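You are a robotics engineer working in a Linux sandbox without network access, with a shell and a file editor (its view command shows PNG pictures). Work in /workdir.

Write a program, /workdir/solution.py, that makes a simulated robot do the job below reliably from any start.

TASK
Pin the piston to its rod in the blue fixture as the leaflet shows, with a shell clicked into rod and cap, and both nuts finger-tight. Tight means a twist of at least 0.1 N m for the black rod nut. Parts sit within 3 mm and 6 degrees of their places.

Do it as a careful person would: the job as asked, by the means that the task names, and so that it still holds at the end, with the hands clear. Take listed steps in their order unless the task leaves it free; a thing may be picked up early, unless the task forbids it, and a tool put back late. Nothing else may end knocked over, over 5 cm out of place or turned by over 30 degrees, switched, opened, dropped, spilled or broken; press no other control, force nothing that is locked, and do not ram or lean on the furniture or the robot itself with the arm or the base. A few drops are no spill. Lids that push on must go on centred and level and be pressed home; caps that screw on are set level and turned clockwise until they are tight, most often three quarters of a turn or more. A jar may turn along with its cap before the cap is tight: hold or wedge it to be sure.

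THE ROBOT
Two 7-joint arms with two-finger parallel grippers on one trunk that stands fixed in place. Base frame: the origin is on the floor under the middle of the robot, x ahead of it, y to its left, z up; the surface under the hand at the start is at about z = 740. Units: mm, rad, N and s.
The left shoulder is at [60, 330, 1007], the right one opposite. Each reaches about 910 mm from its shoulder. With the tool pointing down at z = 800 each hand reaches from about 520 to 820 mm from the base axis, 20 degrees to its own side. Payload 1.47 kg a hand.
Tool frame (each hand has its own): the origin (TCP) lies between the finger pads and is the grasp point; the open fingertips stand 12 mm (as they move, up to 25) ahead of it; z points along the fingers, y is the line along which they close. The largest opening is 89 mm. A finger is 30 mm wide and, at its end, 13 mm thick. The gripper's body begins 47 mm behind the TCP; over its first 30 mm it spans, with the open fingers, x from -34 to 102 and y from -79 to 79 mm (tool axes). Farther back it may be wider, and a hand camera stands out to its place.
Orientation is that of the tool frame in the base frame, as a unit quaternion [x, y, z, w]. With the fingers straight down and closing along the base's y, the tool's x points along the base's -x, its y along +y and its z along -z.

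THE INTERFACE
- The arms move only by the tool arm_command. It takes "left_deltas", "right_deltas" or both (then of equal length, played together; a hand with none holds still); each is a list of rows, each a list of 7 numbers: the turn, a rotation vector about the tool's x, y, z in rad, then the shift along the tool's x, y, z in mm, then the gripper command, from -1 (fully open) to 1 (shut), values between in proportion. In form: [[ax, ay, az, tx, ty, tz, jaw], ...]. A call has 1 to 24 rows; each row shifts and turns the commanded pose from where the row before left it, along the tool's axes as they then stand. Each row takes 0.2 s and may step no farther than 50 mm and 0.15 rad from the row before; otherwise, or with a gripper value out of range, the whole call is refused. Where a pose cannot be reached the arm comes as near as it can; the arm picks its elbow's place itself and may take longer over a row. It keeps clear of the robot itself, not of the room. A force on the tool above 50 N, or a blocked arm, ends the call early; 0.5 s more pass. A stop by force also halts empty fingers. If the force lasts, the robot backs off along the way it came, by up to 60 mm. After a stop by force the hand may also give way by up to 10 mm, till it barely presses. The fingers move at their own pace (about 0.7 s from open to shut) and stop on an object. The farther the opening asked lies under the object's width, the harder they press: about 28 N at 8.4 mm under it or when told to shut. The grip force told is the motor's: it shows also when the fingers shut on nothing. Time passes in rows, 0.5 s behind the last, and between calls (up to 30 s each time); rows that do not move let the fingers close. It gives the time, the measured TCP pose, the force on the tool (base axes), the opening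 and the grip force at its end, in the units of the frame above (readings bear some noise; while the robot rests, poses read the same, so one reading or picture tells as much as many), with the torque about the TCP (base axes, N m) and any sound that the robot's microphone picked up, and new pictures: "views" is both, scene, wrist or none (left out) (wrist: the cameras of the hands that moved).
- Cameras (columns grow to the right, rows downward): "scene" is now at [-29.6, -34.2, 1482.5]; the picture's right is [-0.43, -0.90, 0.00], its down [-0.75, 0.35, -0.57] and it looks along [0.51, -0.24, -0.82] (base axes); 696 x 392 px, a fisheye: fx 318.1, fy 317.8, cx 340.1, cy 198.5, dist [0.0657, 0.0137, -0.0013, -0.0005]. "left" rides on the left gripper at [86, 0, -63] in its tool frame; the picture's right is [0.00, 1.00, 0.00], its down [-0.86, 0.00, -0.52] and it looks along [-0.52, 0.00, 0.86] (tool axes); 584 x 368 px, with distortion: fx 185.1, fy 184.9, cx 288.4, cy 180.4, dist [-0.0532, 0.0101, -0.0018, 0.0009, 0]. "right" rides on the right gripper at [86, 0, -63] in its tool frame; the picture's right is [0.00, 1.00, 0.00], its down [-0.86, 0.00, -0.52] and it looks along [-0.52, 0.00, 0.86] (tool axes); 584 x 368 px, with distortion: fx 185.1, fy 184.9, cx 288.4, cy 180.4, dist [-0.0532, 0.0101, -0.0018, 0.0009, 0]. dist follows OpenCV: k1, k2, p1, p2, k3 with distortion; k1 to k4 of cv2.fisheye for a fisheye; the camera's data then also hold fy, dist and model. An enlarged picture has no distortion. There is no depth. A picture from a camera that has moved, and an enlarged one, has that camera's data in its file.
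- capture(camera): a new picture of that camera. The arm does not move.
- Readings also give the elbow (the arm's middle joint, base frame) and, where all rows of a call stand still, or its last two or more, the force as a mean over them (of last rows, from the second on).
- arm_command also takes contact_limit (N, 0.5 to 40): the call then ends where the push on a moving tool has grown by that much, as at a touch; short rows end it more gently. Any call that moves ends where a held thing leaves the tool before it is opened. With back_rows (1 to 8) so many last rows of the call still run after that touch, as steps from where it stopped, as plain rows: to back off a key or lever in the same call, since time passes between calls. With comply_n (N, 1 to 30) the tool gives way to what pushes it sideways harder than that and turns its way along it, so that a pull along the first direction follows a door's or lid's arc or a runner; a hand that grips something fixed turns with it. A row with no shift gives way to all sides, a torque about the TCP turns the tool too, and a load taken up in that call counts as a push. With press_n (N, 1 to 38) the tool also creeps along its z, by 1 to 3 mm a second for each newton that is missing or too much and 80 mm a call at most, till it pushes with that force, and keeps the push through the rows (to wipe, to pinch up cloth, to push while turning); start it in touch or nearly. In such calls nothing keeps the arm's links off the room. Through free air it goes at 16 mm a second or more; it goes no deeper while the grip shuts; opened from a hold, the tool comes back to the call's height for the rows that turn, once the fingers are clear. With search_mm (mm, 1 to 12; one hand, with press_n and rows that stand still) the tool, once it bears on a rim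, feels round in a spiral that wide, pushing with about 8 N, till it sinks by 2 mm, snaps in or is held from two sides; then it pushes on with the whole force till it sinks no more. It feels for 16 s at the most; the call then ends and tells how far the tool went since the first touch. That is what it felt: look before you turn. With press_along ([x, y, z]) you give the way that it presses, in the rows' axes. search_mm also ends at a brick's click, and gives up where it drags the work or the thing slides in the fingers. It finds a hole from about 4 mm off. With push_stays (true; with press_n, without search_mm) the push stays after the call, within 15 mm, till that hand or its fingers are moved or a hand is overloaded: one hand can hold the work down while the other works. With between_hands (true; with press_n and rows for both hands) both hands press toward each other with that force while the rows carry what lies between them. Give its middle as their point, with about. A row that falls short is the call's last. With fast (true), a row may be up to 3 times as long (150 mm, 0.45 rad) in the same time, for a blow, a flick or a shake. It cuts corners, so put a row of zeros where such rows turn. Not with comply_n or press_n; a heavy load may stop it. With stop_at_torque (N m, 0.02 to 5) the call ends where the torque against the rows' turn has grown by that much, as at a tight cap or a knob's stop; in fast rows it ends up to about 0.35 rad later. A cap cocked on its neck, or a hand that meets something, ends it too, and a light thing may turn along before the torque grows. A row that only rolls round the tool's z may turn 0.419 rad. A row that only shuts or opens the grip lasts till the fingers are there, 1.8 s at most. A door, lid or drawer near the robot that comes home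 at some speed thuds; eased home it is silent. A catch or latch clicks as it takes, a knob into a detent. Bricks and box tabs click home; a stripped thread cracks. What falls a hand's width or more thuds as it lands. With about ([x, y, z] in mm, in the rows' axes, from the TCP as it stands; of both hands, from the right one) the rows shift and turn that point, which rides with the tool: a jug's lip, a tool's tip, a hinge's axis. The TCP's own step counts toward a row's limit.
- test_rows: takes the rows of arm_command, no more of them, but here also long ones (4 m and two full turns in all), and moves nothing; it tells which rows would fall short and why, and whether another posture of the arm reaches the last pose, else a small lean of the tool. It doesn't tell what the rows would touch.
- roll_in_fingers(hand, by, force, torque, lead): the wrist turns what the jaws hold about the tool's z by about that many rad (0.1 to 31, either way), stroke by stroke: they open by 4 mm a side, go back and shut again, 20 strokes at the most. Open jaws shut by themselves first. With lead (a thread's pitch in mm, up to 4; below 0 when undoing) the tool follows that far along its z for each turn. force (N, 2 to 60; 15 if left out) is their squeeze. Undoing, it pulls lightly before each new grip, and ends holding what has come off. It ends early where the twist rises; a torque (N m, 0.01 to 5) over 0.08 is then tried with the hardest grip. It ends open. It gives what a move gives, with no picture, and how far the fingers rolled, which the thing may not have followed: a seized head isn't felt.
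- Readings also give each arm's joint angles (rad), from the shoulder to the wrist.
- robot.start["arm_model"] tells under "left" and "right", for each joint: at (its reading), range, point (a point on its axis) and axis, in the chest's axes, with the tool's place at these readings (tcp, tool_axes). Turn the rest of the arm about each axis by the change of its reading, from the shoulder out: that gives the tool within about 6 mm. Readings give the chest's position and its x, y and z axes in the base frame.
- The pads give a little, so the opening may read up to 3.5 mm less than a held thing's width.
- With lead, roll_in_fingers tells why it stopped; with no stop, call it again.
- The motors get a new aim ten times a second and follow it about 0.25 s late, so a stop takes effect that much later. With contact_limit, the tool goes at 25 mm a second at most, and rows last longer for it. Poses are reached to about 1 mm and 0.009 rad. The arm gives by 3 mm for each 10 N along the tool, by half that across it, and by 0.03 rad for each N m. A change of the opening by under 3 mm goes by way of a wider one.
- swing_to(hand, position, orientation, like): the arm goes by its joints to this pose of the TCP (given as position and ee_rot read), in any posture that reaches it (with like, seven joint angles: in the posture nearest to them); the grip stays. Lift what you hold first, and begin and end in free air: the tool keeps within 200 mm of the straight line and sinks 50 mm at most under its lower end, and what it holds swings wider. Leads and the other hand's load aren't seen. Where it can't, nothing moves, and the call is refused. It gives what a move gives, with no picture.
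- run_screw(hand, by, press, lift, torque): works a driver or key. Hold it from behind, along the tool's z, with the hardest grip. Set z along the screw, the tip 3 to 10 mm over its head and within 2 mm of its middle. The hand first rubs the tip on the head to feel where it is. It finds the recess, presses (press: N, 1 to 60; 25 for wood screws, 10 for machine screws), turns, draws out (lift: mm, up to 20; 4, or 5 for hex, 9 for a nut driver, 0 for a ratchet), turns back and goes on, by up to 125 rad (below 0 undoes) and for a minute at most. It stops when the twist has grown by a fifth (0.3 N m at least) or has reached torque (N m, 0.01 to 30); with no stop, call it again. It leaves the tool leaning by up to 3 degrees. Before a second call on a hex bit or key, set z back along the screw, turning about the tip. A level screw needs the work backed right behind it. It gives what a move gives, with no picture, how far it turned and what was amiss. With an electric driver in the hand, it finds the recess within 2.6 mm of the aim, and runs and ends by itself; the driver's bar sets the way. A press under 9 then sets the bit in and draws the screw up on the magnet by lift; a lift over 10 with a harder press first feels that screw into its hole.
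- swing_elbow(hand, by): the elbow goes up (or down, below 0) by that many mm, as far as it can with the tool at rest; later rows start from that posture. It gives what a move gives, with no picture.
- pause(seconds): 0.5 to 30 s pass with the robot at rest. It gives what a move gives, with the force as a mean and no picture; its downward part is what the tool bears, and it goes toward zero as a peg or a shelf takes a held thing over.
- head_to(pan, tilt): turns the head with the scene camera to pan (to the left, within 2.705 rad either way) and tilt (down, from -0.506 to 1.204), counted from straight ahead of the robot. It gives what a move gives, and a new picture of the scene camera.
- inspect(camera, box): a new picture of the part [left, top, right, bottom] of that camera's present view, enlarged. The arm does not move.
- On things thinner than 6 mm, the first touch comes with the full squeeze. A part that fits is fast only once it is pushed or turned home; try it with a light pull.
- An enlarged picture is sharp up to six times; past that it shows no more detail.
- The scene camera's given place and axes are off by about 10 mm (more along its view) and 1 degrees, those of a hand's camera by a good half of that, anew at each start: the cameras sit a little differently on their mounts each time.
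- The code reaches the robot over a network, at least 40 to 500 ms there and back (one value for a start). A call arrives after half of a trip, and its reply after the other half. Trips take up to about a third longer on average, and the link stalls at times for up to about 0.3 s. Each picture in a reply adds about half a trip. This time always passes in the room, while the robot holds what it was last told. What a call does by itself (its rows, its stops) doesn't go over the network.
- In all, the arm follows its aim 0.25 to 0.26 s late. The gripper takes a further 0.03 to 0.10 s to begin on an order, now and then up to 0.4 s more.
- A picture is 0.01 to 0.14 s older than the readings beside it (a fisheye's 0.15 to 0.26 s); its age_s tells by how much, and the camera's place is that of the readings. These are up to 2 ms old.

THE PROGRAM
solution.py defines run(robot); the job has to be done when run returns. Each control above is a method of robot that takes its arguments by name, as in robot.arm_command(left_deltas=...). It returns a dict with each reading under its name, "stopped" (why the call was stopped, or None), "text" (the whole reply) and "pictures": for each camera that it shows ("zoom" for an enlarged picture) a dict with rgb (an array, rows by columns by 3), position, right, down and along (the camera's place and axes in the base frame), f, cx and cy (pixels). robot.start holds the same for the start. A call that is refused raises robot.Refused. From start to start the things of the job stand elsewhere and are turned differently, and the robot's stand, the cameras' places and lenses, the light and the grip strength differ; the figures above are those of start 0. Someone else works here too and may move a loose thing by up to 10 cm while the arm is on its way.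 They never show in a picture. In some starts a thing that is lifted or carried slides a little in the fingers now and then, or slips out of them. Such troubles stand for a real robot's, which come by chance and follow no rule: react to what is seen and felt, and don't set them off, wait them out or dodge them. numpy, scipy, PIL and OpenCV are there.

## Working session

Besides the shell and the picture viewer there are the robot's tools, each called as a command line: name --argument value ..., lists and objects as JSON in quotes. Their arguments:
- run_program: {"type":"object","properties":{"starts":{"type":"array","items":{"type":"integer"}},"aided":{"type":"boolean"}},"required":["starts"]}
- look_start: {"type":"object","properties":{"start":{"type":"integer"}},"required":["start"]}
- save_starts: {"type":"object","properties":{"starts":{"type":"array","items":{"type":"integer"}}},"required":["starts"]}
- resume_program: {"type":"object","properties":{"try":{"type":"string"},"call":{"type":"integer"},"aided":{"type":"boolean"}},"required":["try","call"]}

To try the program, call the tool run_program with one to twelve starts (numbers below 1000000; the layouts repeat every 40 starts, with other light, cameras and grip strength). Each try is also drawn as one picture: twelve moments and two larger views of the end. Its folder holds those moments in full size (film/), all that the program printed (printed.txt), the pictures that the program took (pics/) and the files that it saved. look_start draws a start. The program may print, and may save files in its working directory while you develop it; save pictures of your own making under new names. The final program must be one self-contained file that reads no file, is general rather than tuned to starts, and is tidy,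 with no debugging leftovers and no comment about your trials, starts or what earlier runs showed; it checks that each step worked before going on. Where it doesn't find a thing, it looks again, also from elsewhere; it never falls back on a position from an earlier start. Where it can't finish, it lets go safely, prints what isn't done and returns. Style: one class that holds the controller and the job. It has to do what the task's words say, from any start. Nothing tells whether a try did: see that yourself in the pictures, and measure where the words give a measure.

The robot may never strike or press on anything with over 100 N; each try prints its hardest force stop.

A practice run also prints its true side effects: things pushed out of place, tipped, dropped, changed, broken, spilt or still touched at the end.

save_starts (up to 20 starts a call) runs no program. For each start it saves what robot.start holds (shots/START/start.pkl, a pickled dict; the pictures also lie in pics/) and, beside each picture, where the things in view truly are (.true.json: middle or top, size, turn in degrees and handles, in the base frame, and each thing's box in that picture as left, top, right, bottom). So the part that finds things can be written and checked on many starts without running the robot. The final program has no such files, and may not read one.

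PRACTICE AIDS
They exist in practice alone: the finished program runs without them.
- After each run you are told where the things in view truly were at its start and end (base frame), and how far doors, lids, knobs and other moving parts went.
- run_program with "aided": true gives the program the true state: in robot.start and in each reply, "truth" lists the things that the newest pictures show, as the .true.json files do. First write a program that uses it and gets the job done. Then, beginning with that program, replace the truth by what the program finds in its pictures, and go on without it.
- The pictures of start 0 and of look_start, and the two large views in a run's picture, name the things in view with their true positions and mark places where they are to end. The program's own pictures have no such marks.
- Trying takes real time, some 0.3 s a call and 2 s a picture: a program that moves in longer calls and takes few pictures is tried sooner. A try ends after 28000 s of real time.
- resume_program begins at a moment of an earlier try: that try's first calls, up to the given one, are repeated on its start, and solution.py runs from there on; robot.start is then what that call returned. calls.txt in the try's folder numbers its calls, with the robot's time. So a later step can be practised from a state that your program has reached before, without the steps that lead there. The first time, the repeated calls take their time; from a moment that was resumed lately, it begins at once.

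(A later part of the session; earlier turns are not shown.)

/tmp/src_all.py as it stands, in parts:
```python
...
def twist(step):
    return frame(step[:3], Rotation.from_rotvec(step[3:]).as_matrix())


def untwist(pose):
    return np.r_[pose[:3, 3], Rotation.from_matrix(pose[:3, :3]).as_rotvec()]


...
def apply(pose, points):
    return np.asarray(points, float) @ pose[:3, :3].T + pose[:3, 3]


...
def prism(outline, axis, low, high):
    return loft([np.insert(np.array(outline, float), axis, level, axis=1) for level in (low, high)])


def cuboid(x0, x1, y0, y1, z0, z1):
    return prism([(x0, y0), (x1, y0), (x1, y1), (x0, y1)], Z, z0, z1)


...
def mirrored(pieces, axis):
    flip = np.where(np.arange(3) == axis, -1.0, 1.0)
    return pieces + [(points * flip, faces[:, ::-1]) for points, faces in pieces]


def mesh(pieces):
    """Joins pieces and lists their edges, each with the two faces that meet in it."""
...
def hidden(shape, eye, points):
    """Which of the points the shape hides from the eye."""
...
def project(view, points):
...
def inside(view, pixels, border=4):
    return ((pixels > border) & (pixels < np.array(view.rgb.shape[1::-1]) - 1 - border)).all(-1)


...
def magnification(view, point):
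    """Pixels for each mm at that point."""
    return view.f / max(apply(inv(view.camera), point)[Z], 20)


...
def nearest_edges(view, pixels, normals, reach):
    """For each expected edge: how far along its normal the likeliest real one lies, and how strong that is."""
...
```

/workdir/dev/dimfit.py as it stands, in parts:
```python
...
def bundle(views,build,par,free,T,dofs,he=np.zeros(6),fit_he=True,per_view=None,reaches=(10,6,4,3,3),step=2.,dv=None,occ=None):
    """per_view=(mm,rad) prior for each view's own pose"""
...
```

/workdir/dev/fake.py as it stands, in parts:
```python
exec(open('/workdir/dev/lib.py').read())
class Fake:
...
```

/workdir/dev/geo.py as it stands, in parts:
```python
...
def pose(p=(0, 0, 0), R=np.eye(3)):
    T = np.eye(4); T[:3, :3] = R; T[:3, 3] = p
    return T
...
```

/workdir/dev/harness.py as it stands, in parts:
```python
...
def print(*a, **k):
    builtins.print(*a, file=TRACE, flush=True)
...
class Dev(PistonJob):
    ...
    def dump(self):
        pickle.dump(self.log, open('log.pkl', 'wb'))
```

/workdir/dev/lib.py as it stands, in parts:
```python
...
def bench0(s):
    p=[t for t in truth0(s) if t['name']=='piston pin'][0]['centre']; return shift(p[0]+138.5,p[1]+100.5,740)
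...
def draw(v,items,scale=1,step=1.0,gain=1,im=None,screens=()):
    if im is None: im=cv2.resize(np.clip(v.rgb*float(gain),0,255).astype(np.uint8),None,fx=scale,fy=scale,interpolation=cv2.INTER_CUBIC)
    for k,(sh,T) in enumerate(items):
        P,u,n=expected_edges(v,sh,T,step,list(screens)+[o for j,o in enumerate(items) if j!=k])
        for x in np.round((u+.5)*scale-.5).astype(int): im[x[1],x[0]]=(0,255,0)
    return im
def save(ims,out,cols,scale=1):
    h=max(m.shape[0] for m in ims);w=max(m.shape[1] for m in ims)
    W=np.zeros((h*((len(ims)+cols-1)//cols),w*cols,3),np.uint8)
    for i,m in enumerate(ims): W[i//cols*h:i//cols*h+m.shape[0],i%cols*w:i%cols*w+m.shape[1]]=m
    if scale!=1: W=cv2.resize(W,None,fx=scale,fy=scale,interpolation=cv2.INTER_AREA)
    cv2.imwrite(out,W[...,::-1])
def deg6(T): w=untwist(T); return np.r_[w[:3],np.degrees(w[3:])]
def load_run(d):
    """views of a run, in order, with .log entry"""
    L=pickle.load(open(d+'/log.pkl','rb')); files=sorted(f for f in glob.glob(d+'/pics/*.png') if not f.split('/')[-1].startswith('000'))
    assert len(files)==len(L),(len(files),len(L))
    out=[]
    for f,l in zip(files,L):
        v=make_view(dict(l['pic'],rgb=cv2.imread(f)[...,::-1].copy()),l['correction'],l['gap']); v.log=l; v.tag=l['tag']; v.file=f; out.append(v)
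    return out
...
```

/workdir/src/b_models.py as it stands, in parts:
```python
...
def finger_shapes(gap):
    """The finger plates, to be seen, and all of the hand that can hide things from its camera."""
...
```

```bash
cd /workdir && sed -n '/snapshot piston/,$p' runs/010_start17/trace.txt | cut -c1-260; for s in 20 3; do echo; grep -E '^>>|correction|share' runs/010_start$s/trace.txt | cut -c1-260; done
```

```text
== snapshot piston call 21
  [22] t41 swing n0  at [-129.8    29.68  348.69] F[ 0.5  0.6 -0.7] M[ 0.02  0.03 -0.02] gap 88.6 dq 0.02 q [-0.53 -0.32  0.64  2.03  0.17  1.12  0.05] 
  [23] inspect over
  [24] inspect over
  [25] inspect over
  [26] inspect over
>> survey piston[-136.   12.   25.] rod[-55. 174.  10.] cap[-236.    2.   15.] pin[-139. -100.   27.] shell[-216.  103.   11.] shell[-225.  164.   11.] nut[-102. -146.    5.] nut[  50. -113.    5.]
>> plan piston cost 4.0 skirts t50a-78U -> t50a0U 0.6s
  [27] t64 arm_c n1  at [-130.31   29.85  347.66] F[0.3 1.  0.4] M[-0.02  0.   -0.02] gap 88.6  
  [28] t68 swing n0  at [-147.39   64.09   78.17] F[ 0.2 -0.2 -0.7] M[ 0.01 -0.01  0.03] gap 88.6 dq 0.02 q [ 1.03  0.5  -0.45  2.04 -0.66  1.12  2.38] 
  [29] inspect see piston
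>> see piston share 0.83 n825 change [ 0.28 -0.17 -0.46  0.07  0.04  0.19] at [-136.16   11.97   -0.36    0.07    0.13  102.29] [([-136.7, 11.0, 26.8], -168.0, 0)]
  [30] t70 arm_c n4  at [-142.76   41.52   58.49] F[ 0.4 -0.2 -1.3] M[ 0.01  0.   -0.03] gap 88.6  
  [31] t71 arm_c n1  at [-142.76   41.52   59.69] F[-0.7  0.1  0.4] M[-0.03 -0.03  0.  ] gap 88.6  
  [32] t72 arm_c n1  at [-141.56   41.02   58.29] F[0.  0.1 0.5] M[ 0.01 -0.01 -0.05] gap 88.6  
  [33] t74 arm_c n7 {'contact_limit': 5} at [-137.02   15.21   35.89] F[ 0.1  0.2 -0.8] M[ 0.   -0.01  0.03] gap 88.6  
  [34] t76 arm_c n1  at [-136.52   15.71   36.19] F[-0.5 -0.3 -0.1] M[-0.05  0.01 -0.01] gap 88.6  
  [35] t76 arm_c n1  at [-137.22   14.21   36.79] F[ 0.1 -0.3 -0.2] M[-0.02 -0.01  0.  ] gap 88.6  
  [36] t78 arm_c n1  at [-136.82   15.61   36.69] F[-0.7 -0.1  0.5] M[ 0.    0.   -0.02] gap 88.6  
  [37] t80 arm_c n1  at [-136.82   15.71   36.69] F[-0.6  0.5  0.1] M[ 0.01  0.02 -0.02] gap 72.0  
  [38] t81 arm_c n3  at [-137.36   15.02   75.39] F[-0.4  0.5 -2.3] M[ 0.01 -0.02  0.02] gap 72.0  
  [39] t83 arm_c n3  at [-137.43   15.35  163.09] F[-0.2 -0.4 -1.7] M[ 0.01  0.02 -0.01] gap 72.0  
  [40] t85 swing n0  at [-121.58   77.61   84.75] F[ 0.7  0.6 -3.2] M[-0.02  0.    0.05] gap 72.0 dq 0.03 q [ 1.02  0.22 -0.68  2.38 -0.33  0.37  1.2 ] 
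  [41] t88 swing n0  at [-79.14   0.59 161.6 ] F[-0.5  0.  -2.5] M[ 0.04 -0.02  0.01] gap 72.0 dq 0.02 q [ 1.1   0.16 -0.92  2.68  0.13 -0.49  0.1 ] 
  [42] t89 arm_c n2  at [-78.17  -0.74  81.6 ] F[ 0.3 -0.7 -2. ] M[-0.01  0.    0.03] gap 72.0  
  [43] inspect hand piston
>> hand piston share 0.80 n728 change [ 0.07 -0.58 -0.36  0.19 -0.31 -0.24] at [-74.61  -0.14  44.84   0.03  -0.01   0.04] [([-74.6, -1.1, 71.7], -90.0, 0)]
  [44] t92 arm_c n3  at [-65.57   0.99  42.84] F[ 0.5 -0.3 -2.4] M[-0.02  0.    0.  ] gap 72.0  
  [45] t93 arm_c n3  at [-37.27  -0.44  41.59] F[ 0.1  0.5 -1.7] M[-0.02 -0.01 -0.03] gap 72.0  
  [46] t94 arm_c n1  at [-38.77   0.86  42.3 ] F[ 0.1  0.5 -2.7] M[-0.03  0.04 -0.03] gap 72.0  
  [47] t95 arm_c n1  at [-38.77  -1.04  41.8 ] F[ 0.9  0.5 -1.9] M[ 0.    0.04 -0.01] gap 72.0  
  [48] t98 arm_c n8 {'contact_limit': 12} at [-8.27 -0.17 43.15] F[ 0.9  0.3 -0.6] M[-0.06 -0.02 -0.06] gap 71.7  
  [49] t99 arm_c n6 {'contact_limit': 3} at [-8.27 -0.17 43.05] F[ 0.3 -0.2 -0.4] M[-0.04  0.    0.01] gap 71.7  stopped in row 3 (right hand): the force on the tool changed by as much as was asked; the commanded pose now lies on the row's line, as far along a
  [50] t102 arm_c n13 {'contact_limit': 8} at [-2.87 -0.47 43.04] F[-1.7  0.1 -1.3] M[-0.01  0.04  0.03] gap 71.7  stopped in row 11 (right hand): the force on the tool changed by as much as was asked; the commanded pose now lies on the row's line, as far alon
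>> piston at stop [ 0.06 -0.65  5.9  -0.17  0.4   0.19]
  [51] t104 arm_c n1  at [-2.97 -0.47 42.94] F[-0.4 -0.1 -0.5] M[-0.01  0.01 -0.01] gap 87.3  
  [52] t106 arm_c n5  at [-53.2    0.39  84.42] F[-0.1  0.   0. ] M[0.   0.02 0.04] gap 87.3  
  [53] inspect see piston
>> see piston share 0.77 n811 change [ 0.85 -0.69 -1.78  0.04 -0.13 -4.07] at [ 0.91 -1.34  4.12 -0.11  0.27 -3.87] [([0.3, -2.2, 30.6], -95.0, 0)]
== snapshot rod call 53
  [54] t108 arm_c n2  at [-53.1   -0.61 160.98] F[-0.1  1.1  0.8] M[-0.03  0.04 -0.01] gap 87.3  
  [55] t111 swing n0  at [-130.68   30.52  349.19] F[ 0.9 -0.3  0.7] M[-0.04 -0.01  0.02] gap 87.3 dq 0.04 q [-0.51 -0.32  0.62  2.03  0.17  1.12  0.07] 
  [56] inspect over
  [57] inspect over
  [58] inspect over
  [59] inspect over
>> survey rod[-55. 174.  10.] cap[-237.    2.   15.] pin[-139. -100.   27.] shell[-216.  103.   11.] shell[-225.  164.   11.] nut[-102. -146.    5.] nut[  50. -113.    5.]
>> plan rod cost 4.5 ends t5a-178D -> t85a0U 0.8s
  [60] t116 arm_c n1  at [-129.92   30.9   349.48] F[-0.6  0.  -0.1] M[0.01 0.01 0.01] gap 87.3  
  [61] t118 swing n0  at [ -9.38 176.2   84.65] F[ 0.5  0.1 -1.1] M[ 0.01  0.03 -0.03] gap 87.3 dq 0.01 q [0.36 0.74 0.02 1.37 0.02 1.12 0.33] 
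  [62] inspect see rod
>> see rod share 0.86 n501 change [-0.52 -0.35 -0.08  0.   -0.01 -0.01] at [ -8.27 175.79   9.61  -1.69  90.23   1.71] [([-54.5, 172.9, 11.6], -88.0, 90)]
  [63] t120 arm_c n3  at [-12.66 175.33  55.82] F[1.1 0.2 0.8] M[ 0.05  0.05 -0.02] gap 87.3  
  [64] t122 arm_c n1  at [-13.86 175.83  55.13] F[ 0.3  0.7 -0.4] M[ 0.02 -0.03  0.  ] gap 87.3  
  [65] t122 arm_c n1  at [-12.66 175.03  54.62] F[ 0.2 -0.4  0.8] M[ 0.05  0.02 -0.02] gap 87.3  
  [66] t125 arm_c n7 {'contact_limit': 5} at [-17.41 175.73  20.43] F[-0.2 -0.4  0.4] M[ 0.05  0.01 -0.01] gap 87.3  
  [67] t126 arm_c n1  at [-15.71 176.32  20.63] F[ 0.3 -0.9  0.1] M[ 0.01 -0.03 -0.02] gap 87.3  
  [68] t127 arm_c n1  at [-16.91 175.03  20.93] F[-0.2  0.7  0.9] M[-0.03 -0.01  0.01] gap 87.3  
  [69] t128 arm_c n1  at [-15.92 175.02  19.63] F[-0.4 -0.8  0.2] M[ 0.02 -0.01 -0.01] gap 87.3  
  [70] t130 arm_c n1  at [-15.62 174.92  19.93] F[-0.6  0.8 -0.3] M[-0.09 -0.14  0.04] gap 79.8  
  [71] t131 arm_c n3  at [-15.85 175.04  60.23] F[ 0.7 -0.3 -3.7] M[ 0.01 -0.13  0.  ] gap 79.8  
  [72] t135 arm_c n4  at [-10.16 175.55 119.92] F[ 0.3  0.2 -4.4] M[ 0.02 -0.11 -0.01] gap 79.8  
Traceback (most recent call last):
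  File "solution.py", line 1576, in run
    j.snapshot(label); j.survey(); step()
                                   ~~~~^^
  File "solution.py", line 1412, in seat_rod
    self.fetch(rod, [seat @ shift(-50, 0, 52), seat @ shift(0, 0, 45), seat])
    ~~~~~~~~~~^^^^^^^^^^^^^^^^^^^^^^^^^^^^^^^^^^^^^^^^^^^^^^^^^^^^^^^^^^^^^^^
  File "solution.py", line 1395, in fetch
    self.carry(paths)
    ~~~~~~~~~~^^^^^^^
  File "solution.py", line 1343, in carry
    self.travel(puts.ways[best, 0, 0], puts.joints[best, 0])
    ~~~~~~~~~~~^^^^^^^^^^^^^^^^^^^^^^^^^^^^^^^^^^^^^^^^^^^^^
  File "solution.py", line 1011, in travel
    raise RuntimeError('no clear way leads there')
RuntimeError: no clear way leads there

rod RuntimeError('no clear way leads there')
wall 185.39479160308838 cpu 32.028994664

share 0.5598885793871866 359 [ 1.26 -0.14  0.94 -0.06 -0.09  0.01]
share 0.8417508417508418 594 [ 2.68 -0.23  2.14  0.08 -0.   -0.1 ]
correction [-0.71  2.93  4.24  0.05 -0.17  0.68] bench [ 648.46 -270.92  740.23   -0.04   -0.19    0.14]
>> survey piston[-142.   35.   25.] rod[ 29. 195.  10.] cap[-194.  169.   15.] pin[-139. -100.   27.] shell[-258.  227.   12.] shell[-233.   78.   11.] nut[ 17. 292.   5.] nut[67. 74.  5.]
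>> plan piston cost 4.6 skirts t50a15D -> t50a0D 1.0s
>> see piston share 0.87 n770 change [ 0.91 -0.03  0.5   0.09  0.   -0.14] at [-141.09   35.29    0.94   -0.02    0.17   14.91] [([-141.3, 35.2, 25.3], -75.0, 0)]
>> hand piston share 0.92 n507 change [ 0.29  0.3  -0.33 -0.09 -0.39  0.13] at [-74.97  -0.68  45.73   0.15  -0.29   0.06] [([-75.2, -0.9, 70.0], -90.0, 0)]
>> piston at stop [ 2.25 -0.38  5.73 -0.21  0.22  0.02]
>> see piston share 0.91 n749 change [ 0.01  0.19 -0.9   0.09 -0.2  -0.33] at [ 2.26 -0.19  4.83 -0.12  0.02 -0.31] [([1.6, -0.1, 28.8], -90.0, 0)]
>> survey rod[ 29. 195.  10.] cap[-193.  169.   15.] pin[-139. -100.   27.] shell[-257.  227.   12.] shell[-232.   78.   11.] nut[ 17. 292.   5.] nut[66. 74.  5.]
>> plan rod cost 6.4 ends t0a163U -> t90a0D 0.7s
>> see rod share 0.93 n441 change [ 1.36 -0.87 -0.28  0.04  0.02  0.08] at [ 75.1  179.99   9.39  13.46  89.47 -13.33] [([29.0, 193.8, 9.8], -107.0, 90)]

share 0.6206896551724138 319 [ 1.03 -0.26  1.96 -0.01  0.02  0.02]
share 0.805168986083499 503 [ 1.91 -0.14  2.57 -0.21  0.05  0.02]
correction [ 3.63  6.28 -0.14 -0.09  0.19  0.  ] bench [ 596.74 -321.62  740.98   -0.14   -0.21    0.16]
>> survey piston[-141.   -2.   25.] rod[-26. 188.  10.] cap[-158.  110.   15.] pin[-139. -101.   27.] shell[-217.   48.   12.] shell[-218.  165.   12.] nut[-228.  -72.    6.] nut[-269.   63.    6.]
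>> plan piston cost 5.0 skirts t50a-38U -> t50a0U 0.8s
>> see piston share 0.81 n825 change [-0.84  2.41 -0.56 -0.    0.03  0.13] at [-142.13    0.2    -0.07   -0.1     0.26  -38.08] [([-139.7, -1.0, 24.5], 52.0, 0)]
>> hand piston share 0.76 n723 change [-0.18 -0.18 -0.28  0.23 -0.07  0.08] at [-75.54   0.38  46.04   0.3   -0.01   0.41] [([-72.5, 0.7, 70.3], 91.0, 1)]
>> piston at stop [ 0.71 -0.33  3.66 -0.12  0.15 -0.04]
>> see piston share 0.81 n823 change [-0.09 -0.54 -0.34  0.01  0.07 -0.16] at [ 0.63 -0.86  3.32 -0.12  0.22 -0.2 ] [([3.4, -0.5, 28.0], 90.0, 0)]
>> survey rod[-26. 188.  10.] cap[-158.  111.   15.] pin[-139. -100.   27.] shell[-217.   48.   12.] shell[-218.  166.   12.] nut[-228.  -72.    6.] nut[-269.   63.    6.]
>> plan rod cost 6.6 ends t15a152U -> t75a0D 0.6s
>> see rod share 0.89 n503 change [ 1.81 -0.92  0.15  0.02  0.04 -0.2 ] at [ 17.48 165.6   10.16  22.19  88.61 -21.83] [([-24.2, 188.7, 9.6], -118.0, 90)]
```

```bash
cd /workdir && cat > dev/bundle.py <<'E'
"""generic bundle: models = {name:(builder(d,gap)->pieces, dims dict)}; obs = list of dict(view, model, pose=fn(params)->4x4, screens)"""
exec(open('/workdir/dev/lib.py').read())
def samples(shape,pose,eye,step,screens):
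    le=apply(inv(pose),eye); first,second=(shape.normals@le>shape.level)[shape.meeting].T
    E=shape.edges[(first!=second)|(shape.sharp&first)]
    a=shape.points[E[:,0]]; sp=shape.points[E[:,1]]-a; L=norm(sp,axis=1); c=(L/step+np.arange(len(E))*.618%1).astype(int)
    w=np.repeat(np.arange(len(E)),c); t=(np.arange(len(w))-(np.cumsum(c)-c)[w]+.5)/c[w]
    P=apply(pose,a[w]+t[:,None]*sp[w]); D=sp[w]/L[w,None]@pose[:3,:3].T; keep=np.ones(len(P),bool)
    for s,T in [(shape,pose),*screens]:
        b=inv(T); keep&=~hidden(s,apply(b,eye),apply(b,P))
    return E[w][keep],t[keep],P[keep],D[keep]
class Bundle:
    def __init__(s): s.names=[]; s.x=[]; s.x0=[]; s.sig=[]; s.models={}; s.obs=[]
    def add(s,name,val,sig):
        val=np.atleast_1d(val).astype(float); sig=np.broadcast_to(sig,val.shape); i=len(s.x)
        s.names+=[f'{name}{k}' if len(val)>1 else name for k in range(len(val))]; s.x+=list(val); s.x0+=list(val); s.sig+=list(sig); return np.arange(i,i+len(val))
    def model(s,name,builder,dims,sig=1.0,fixed=()):
        s.models[name]=(builder,{k:s.add(name+'.'+k,v,1e-3 if k in fixed else sig)[0] for k,v in dims.items()})
    def dims(s,name,x=None): x=s.x if x is None else x; return Record(**{k:x[i] for k,i in s.models[name][1].items()})
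    def pts(s,name,x,gap): return np.concatenate([p for p,_ in s.models[name][0](s.dims(name,x),gap)])
    def step(s,reach,verbose=False):
        x=np.array(s.x); n=len(x); rowsJ=[]; cache={}
        for o in s.obs:
            v=o['view']; key=(o['model'],v.gap if o['model']=='fingers' else 0); ids=list(s.models[o['model']][1].values())
            if key not in cache:
                sh=mesh(s.models[key[0]][0](s.dims(key[0],x),key[1])); cache[key]=sh,np.array([(s.pts(key[0],x+1e-3*np.eye(n)[i],key[1])-sh.points)/1e-3 for i in ids])
            sh,dP=cache[key]; v.camera=o['camera'](x); T=o['pose'](x); o['T']=T; o['shape']=sh
            E,t,P,D=samples(sh,T,v.camera[:3,3],o.get('step',1.5),o['screens'](x))
            u=project(v,P); al=project(v,P+.1*D)-u; N=al[:,::-1]*(-1,1)/np.maximum(norm(al,axis=1),1e-9)[:,None]; k=inside(v,u)
            E,t,P,u,N=E[k],t[k],P[k],u[k],N[k]
            if len(P)<12: o['share']=0; continue
            sc=magnification(v,P.mean(0)); miss,st=nearest_edges(v,u,N,max(reach*o.get('k',1)*sc,2))
            loc=apply(inv(v.camera),P); push=np.c_[N,-(N*loc[:,:2]).sum(1)/loc[:,2]]*v.f/loc[:,2:]/sc   # camera axes
            M=inv(v.camera)@T; Pl=apply(inv(T),P); J=[]
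            for i in o['ids']:
                y=x.copy(); y[i]+=1e-4; J.append(((apply(inv(o['camera'](y))@o['pose'](y),Pl)-loc)/1e-4*push).sum(1))
            pl=push@M[:3,:3]
            for d in dP: J.append(((d[E[:,0]]*(1-t[:,None])+d[E[:,1]]*t[:,None])*pl).sum(1))
            rowsJ.append((o,np.r_[o['ids'],ids].astype(int),np.array(J).T,miss/sc,st,sc))
        dx=np.zeros(n); pr=1/np.array(s.sig)**2
        for it in range(4):
            H=np.diag(pr); g=-pr*(x-np.array(s.x0))
            for o,ids,J,m,st,sc in rowsJ:
                r=m-J@dx[ids]; w=np.minimum(st/.06,1)/(1+(r/(reach*o.get('k',1)/2.5))**2)*1500/max(len(m),100)/o.get('k',1)**2
                H[np.ix_(ids,ids)]+=(J.T*w)@J; g[ids]+=(J.T*w)@m; o['share']=((st>.02)&(abs(r)<max(.45,1.3/sc))).mean(); o['rms']=np.median(abs(r[st>.02]))
            dx=np.linalg.solve(H,g)
        s.x=list(x+dx); s.err=np.sqrt(np.diag(inv(H)))
    def show(s,name): print(name,'dict('+', '.join(f'{k}={s.x[i]:.2f}' for k,i in s.models[name][1].items())+')')
def fixture_pieces(d,gap):
    return [*mirrored([cuboid(d.ax,d.u0,d.ay0,d.ay1,d.az0,d.az1),
                   *mirrored([prism([(d.l0,d.az1),(d.l1,d.az1),(d.l1,d.lz),(d.l2,d.lz),(d.l0,d.lz2)],Y,d.ly0,d.ly1)],X),
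                   prism([(d.rx0,d.ry2),(d.rx1,d.ry0),(d.rx2,d.ry0),(d.rx2,d.ry1),(d.rx0,d.ry1)],Z,d.pz,d.rz)],Y),
        cuboid(d.px0,d.px1,-d.py,d.py,0,d.pz),prism([(d.mx,0),(d.px0,0),(d.px0,d.pz)],Y,-d.my,d.my),
        cuboid(d.u0,d.u1,-d.ay1,d.ay1,d.pz,d.az1),cuboid(d.bx,d.u0,-d.by,d.by,d.bz0,d.bz1),cuboid(d.u0-.1,d.u0,-d.ty,d.ty,d.tz0,d.tz1)]
FIXD=dict(ax=-14.9,u0=41.7,u1=57.2,ay0=24,ay1=37.7,az0=126.6,az1=135,l0=10.3,l1=15.2,l2=12.8,lz=143.8,lz2=137.8,ly0=24.4,ly1=37.9,rx0=-34.4,rx1=-14.6,rx2=31.8,ry0=36.5,ry1=46.4,ry2=42,rz=12.7,pz=3.3,px0=-39.7,px1=73.6,py=58.2,mx=-58.8,my=40.4,bx=31.4,by=11.9,bz0=23.6,bz1=41.8,ty=30.3,tz0=79.1,tz1=99.7)
def finger_pieces(d,gap):
    y=gap/2; tip=np.sqrt(54.7**2-(y-d.y0)**2)-30.7+d.dz
    def plate(half,end,corner,y0,y1,L): return prism([(-half,tip-L),(half,tip-L),(half,end-corner),(half-corner,end),(corner-half,end),(-half,end-corner)],Y,y+y0,y+y1)
    return mirrored([plate(d.h,tip,d.c,d.p1,d.p2,d.L),plate(d.hp,tip-d.ep,d.cp,d.p0,d.p1,d.Lp),plate(d.hb,tip-d.eb,4,d.p2,d.p3,d.L)],Y)
FIND=dict(y0=9.5,dz=0,h=15,c=1.5,p0=0,p1=1.3,p2=6.6,p3=13,L=39,hp=14.3,ep=.7,cp=1.5,Lp=38.5,hb=8.5,eb=8)
E
cat > /tmp/b1.py <<'E'
exec(open('/workdir/dev/bundle.py').read())
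b=Bundle(); b.model('fixture',fixture_pieces,FIXD); b.model('fingers',finger_pieces,FIND)
R={}
for d in sorted(glob.glob('runs/0[01][890]_*')):
    try: V=load_run(d)
    except Exception as e: continue
    ov=[v for v in V if v.tag=='over']
    if not ov: continue
    s=int(d.split('start')[1]); B0=ov[0].log['bench'].copy(); C0=ov[0].log['correction']; yaw=untwist(B0)[5]
    ic=b.add(f'c{s}_',untwist(C0),[8,8,8,.02,.02,.02]); ib=b.add(f'b{s}_',[B0[0,3],B0[1,3],740,0,0,yaw],[5,5,float(sys.argv[1]),1e-4,1e-4,.02]); ig=b.add(f'g{s}',0,.3); R[d]=(s,ic,ib,[])
    for v in V:
        if v.tag not in('fix','fingers'): continue
        iv=b.add('v',np.zeros(6),[.3,.3,.3,.0005,.0005,.0005] if v.tag=='fix' else 1e-5); R[d][3].append(iv)
        cam=lambda x,v=v,ic=ic,iv=iv: v.given@twist(x[ic])@twist(x[iv])
        if v.tag=='fix': b.obs.append(dict(view=v,model='fixture',camera=cam,pose=lambda x,ib=ib:twist(x[ib]),ids=np.r_[ic,ib,iv],step=2,screens=lambda x,v=v:[(finger_shapes(v.gap).whole,v.tool)]))
        else: b.obs.append(dict(view=v,model='fingers',camera=cam,pose=lambda x,v=v:v.tool,ids=ic,step=.8,k=.6,screens=lambda x,v=v:[(finger_shapes(v.gap).links,v.tool)]))
for r in (2.5,2,1.6,1.2,1,.8,.7,.6,.6): b.step(r)
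b.show('fixture'); b.show('fingers'); x=np.array(b.x)
for d,(s,ic,ib,iv) in R.items():
    print(d,deg6(twist(x[ic])),'bench-true',deg6(inv(bench0(s))@twist(x[ib])),'view rms',np.std([x[i][:3] for i in iv[:5]],0),[round(o['share'],2) for o in b.obs if d in o['view'].file])
pickle.dump({d:(twist(x[ic]),twist(x[ib])) for d,(s,ic,ib,iv) in R.items()},open('/tmp/cal.pkl','wb'))
ims=[]
for o in [o for o in b.obs if o['model']=='fingers'][:4]: ims.append(draw(o['view'],[(o['shape'],o['T'])],1.5,.7,2.5,screens=o['screens'](x)))
save(ims,'/tmp/o.png',2)
E
time python3 /tmp/b1.py 0.05 | sed 's/np.float64//g'
```

```text
fixture dict(ax=-14.81, u0=41.44, u1=56.88, ay0=24.03, ay1=37.53, az0=125.89, az1=134.71, l0=12.59, l1=15.13, l2=11.53, lz=143.06, lz2=138.19, ly0=24.77, ly1=38.10, rx0=-34.01, rx1=-14.36, rx2=31.69, ry0=36.49, ry1=46.05, ry2=41.90, rz=12.73, pz=3.06, px0=-39.28, px1=73.59, py=58.01, mx=-58.16, my=40.19, bx=31.48, by=11.73, bz0=23.15, bz1=42.12, ty=30.37, tz0=78.92, tz1=99.43)
fingers dict(y0=9.19, dz=0.87, h=15.69, c=2.21, p0=0.16, p1=2.15, p2=7.15, p3=14.09, L=39.38, hp=14.63, ep=1.10, cp=1.91, Lp=38.31, hb=7.50, eb=7.18)
runs/008_start0 [ 5.26 -2.73 -0.6  -0.09 -0.1  -0.33] bench-true [ 0.06  0.28  0.01 -0.   -0.    0.03] view rms [0.16 0.05 0.2 ] [(0.82), (0.88), (0.84), (0.86), (0.8), (0.89), (0.98)]
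runs/008_start11 [-1.24 -1.94  2.38 -0.07 -0.33  0.01] bench-true [-1.02 -0.42  0.01 -0.    0.   -0.06] view rms [0.14 0.08 0.22] [(0.83), (0.88), (0.86), (0.81), (0.81), (0.85), (0.98)]
runs/008_start20 [-0.58  0.96  5.82 -0.01 -0.22  0.71] bench-true [ 0.56  0.24 -0.01 -0.   -0.    0.06] view rms [0.07 0.08 0.13] [(0.85), (0.9), (0.87), (0.82), (0.83), (0.86), (0.98)]
runs/008_start30 [ 2.33  3.71 15.56  0.1   0.25  0.29] bench-true [-0.75  0.32  0.   -0.   -0.    0.03] view rms [0.07 0.1  0.12] [(0.82), (0.89), (0.87), (0.81), (0.84), (0.92), (0.98)]
runs/009_start14 [-7.46 -1.63 -9.    0.09  0.01  0.03] bench-true [ 0.22  0.91  0.    0.   -0.    0.1 ] view rms [0.08 0.05 0.16] [(0.87), (0.93), (0.85), (0.89), (0.86), (0.9), (0.97)]
runs/009_start18 [-1.67 -1.14 -0.99 -0.68  0.16  0.2 ] bench-true [ 0.32 -0.82 -0.02 -0.   -0.    0.14] view rms [0.1  0.14 0.14] [(0.87), (0.91), (0.86), (0.85), (0.85), (0.88), (0.98)]
runs/009_start37 [ 0.45 -3.92 -0.79 -0.04  0.28  0.2 ] bench-true [-0.13 -0.84 -0.   -0.   -0.    0.12] view rms [0.12 0.12 0.13] [(0.83), (0.88), (0.89), (0.81), (0.81), (0.87), (0.99)]
runs/009_start38 [-0.1   4.06 -3.33  0.21  0.32 -0.08] bench-true [ 0.05  0.9  -0.    0.    0.    0.  ] view rms [0.14 0.13 0.18] [(0.87), (0.89), (0.86), (0.83), (0.82), (0.88), (0.97)]
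runs/010_start17 [-3.12 -2.45  0.71 -0.07  0.41  0.03] bench-true [ 0.35  0.68 -0.    0.    0.   -0.03] view rms [0.09 0.17 0.22] [(0.88), (0.91), (0.85), (0.82), (0.84), (0.89), (0.99)]
runs/010_start20 [-0.61  0.97  5.9  -0.02 -0.21  0.71] bench-true [ 0.57  0.31 -0.02 -0.   -0.    0.09] view rms [0.11 0.13 0.16] [(0.82), (0.9), (0.87), (0.84), (0.84), (0.88), (0.99)]
runs/010_start3 [ 3.92  4.13  1.99 -0.19  0.09  0.07] bench-true [-1.22 -0.22  0.01 -0.   -0.    0.06] view rms [0.11 0.12 0.17] [(0.79), (0.88), (0.83), (0.81), (0.82), (0.89), (0.97)]
real	0m21.662s
user	0m24.931s
sys	0m0.696s
```

View /tmp/o.png

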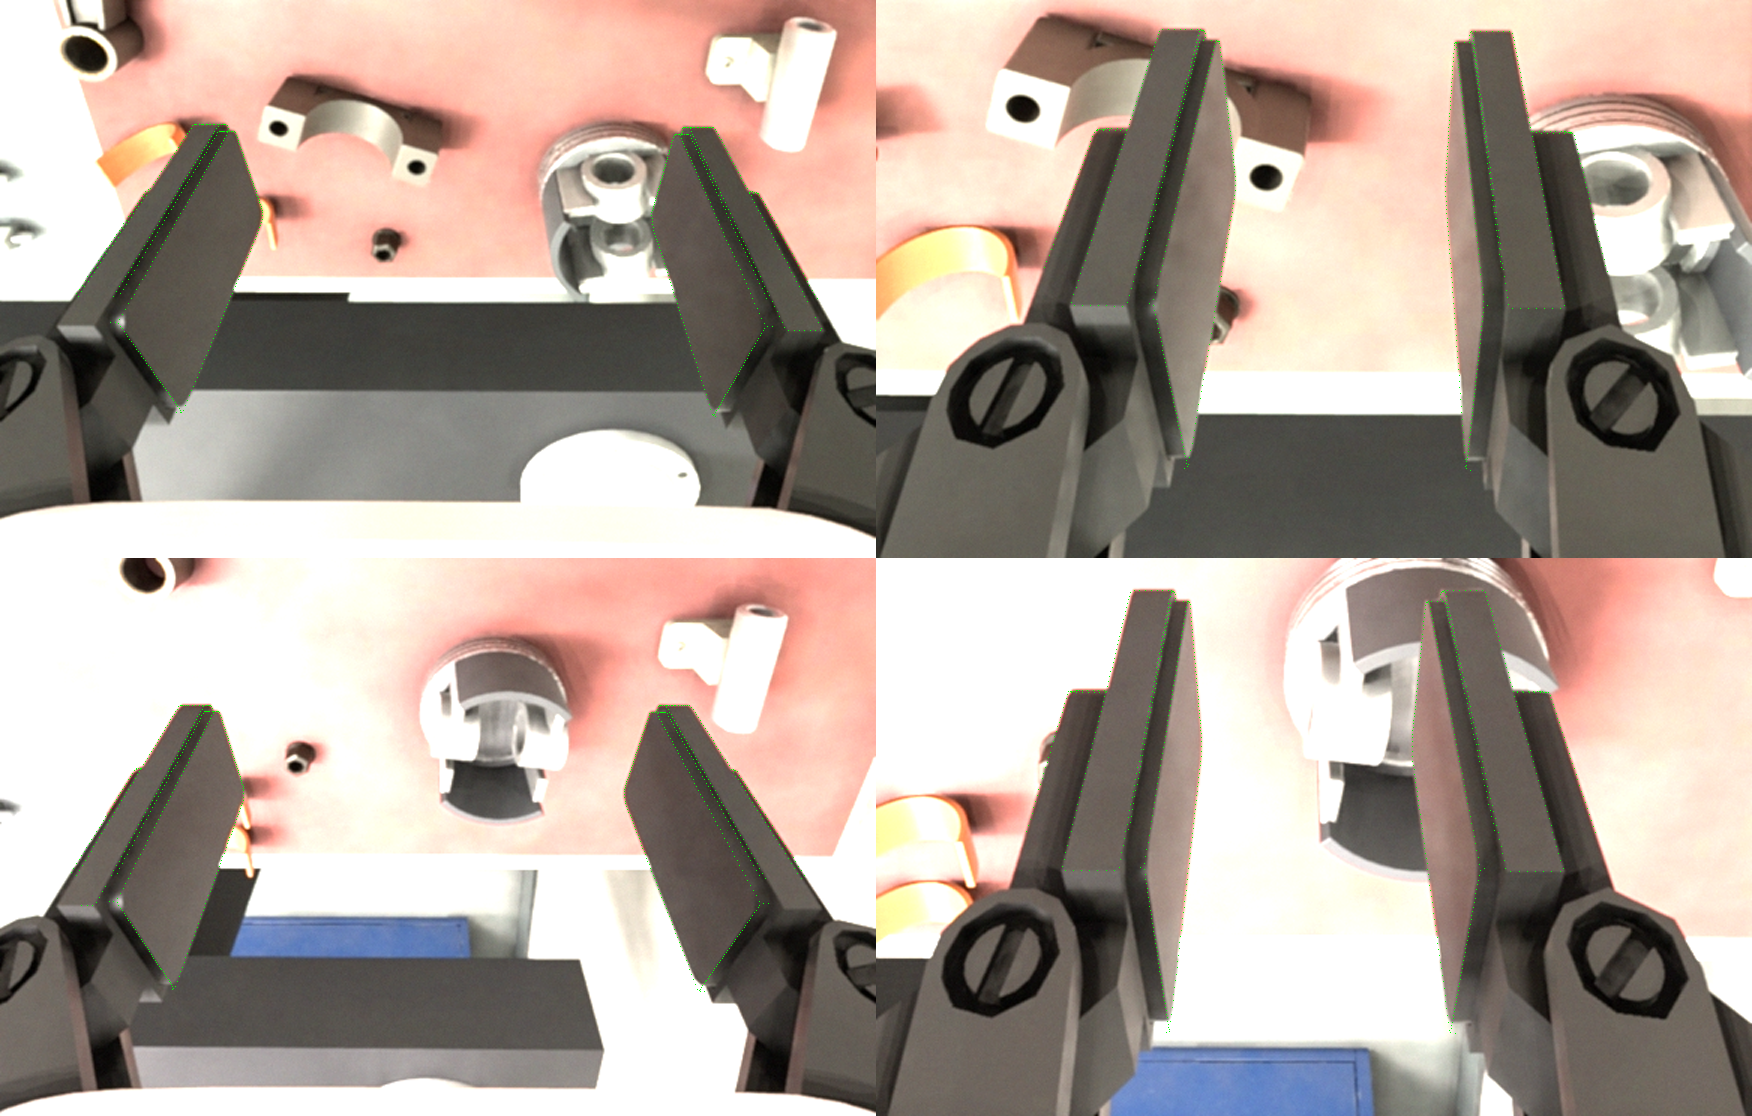

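```bash
cd /workdir && cat >> /tmp/b1.py <<'E'
ims=[]
for o in [o for o in b.obs if o['model']=='fixture' and 'start14' in o['view'].file][:4]:
    im=draw(o['view'],[(o['shape'],o['T'])],4,1.2,1.1); c=(project(o['view'],apply(o['T'],(10,0,110)))*4).astype(int); ims.append(im[max(c[1]-300,0):c[1]+300,max(c[0]-420,0):c[0]+420])
save(ims,'/tmp/o.png',2)
E
python3 /tmp/b1.py 2 | sed 's/np.float64//g' | cut -c1-125,400-
```

```text
fixture dict(ax=-14.83, u0=41.46, u1=56.91, ay0=24.04, ay1=37.55, az0=126.08, az1=134.91, l0=12.60, l1=15.14, l2=11.54, lz=14
fingers dict(y0=9.17, dz=0.90, h=15.70, c=2.21, p0=0.16, p1=2.15, p2=7.16, p3=14.09, L=39.38, hp=14.63, ep=1.09, cp=1.91, Lp=
runs/008_start0 [ 5.26 -2.74 -0.6  -0.09 -0.1  -0.33] bench-true [ 0.07  0.27 -0.15 -0.   -0.    0.03] view rms [0.15 0.05 0.
runs/008_start11 [-1.24 -1.96  2.38 -0.07 -0.33  0.01] bench-true [-1.01 -0.43 -0.09 -0.    0.   -0.05] view rms [0.14 0.1  0
runs/008_start20 [-0.57  0.93  5.85 -0.01 -0.22  0.72] bench-true [ 0.57  0.23 -0.44 -0.   -0.    0.06] view rms [0.07 0.04 0
runs/008_start30 [ 2.33  3.69 15.58  0.1   0.25  0.28] bench-true [-0.74  0.3  -0.29 -0.   -0.    0.03] view rms [0.06 0.12 0
runs/009_start14 [-7.47 -1.64 -8.98  0.1   0.01  0.03] bench-true [ 0.23  0.89 -0.3   0.   -0.    0.1 ] view rms [0.08 0.07 0
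runs/009_start18 [-1.67 -1.17 -0.94 -0.68  0.16  0.21] bench-true [ 0.33 -0.84 -0.68 -0.   -0.    0.13] view rms [0.1  0.12 0
runs/009_start37 [ 0.45 -3.94 -0.77 -0.04  0.28  0.2 ] bench-true [-0.12 -0.85 -0.39 -0.   -0.    0.12] view rms [0.12 0.06 0
runs/009_start38 [-0.1   4.05 -3.31  0.21  0.33 -0.08] bench-true [ 0.05  0.88 -0.36  0.    0.    0.  ] view rms [0.14 0.11 0
runs/010_start17 [-3.12 -2.47  0.73 -0.07  0.41  0.02] bench-true [ 0.36  0.67 -0.32  0.    0.   -0.03] view rms [0.09 0.14 0
runs/010_start20 [-0.61  0.95  5.93 -0.02 -0.21  0.71] bench-true [ 0.58  0.29 -0.54  0.   -0.    0.09] view rms [0.11 0.07 0
runs/010_start3 [ 3.92  4.11  2.   -0.19  0.09  0.06] bench-true [-1.22 -0.23 -0.13 -0.   -0.    0.07] view rms [0.11 0.13 0.
```

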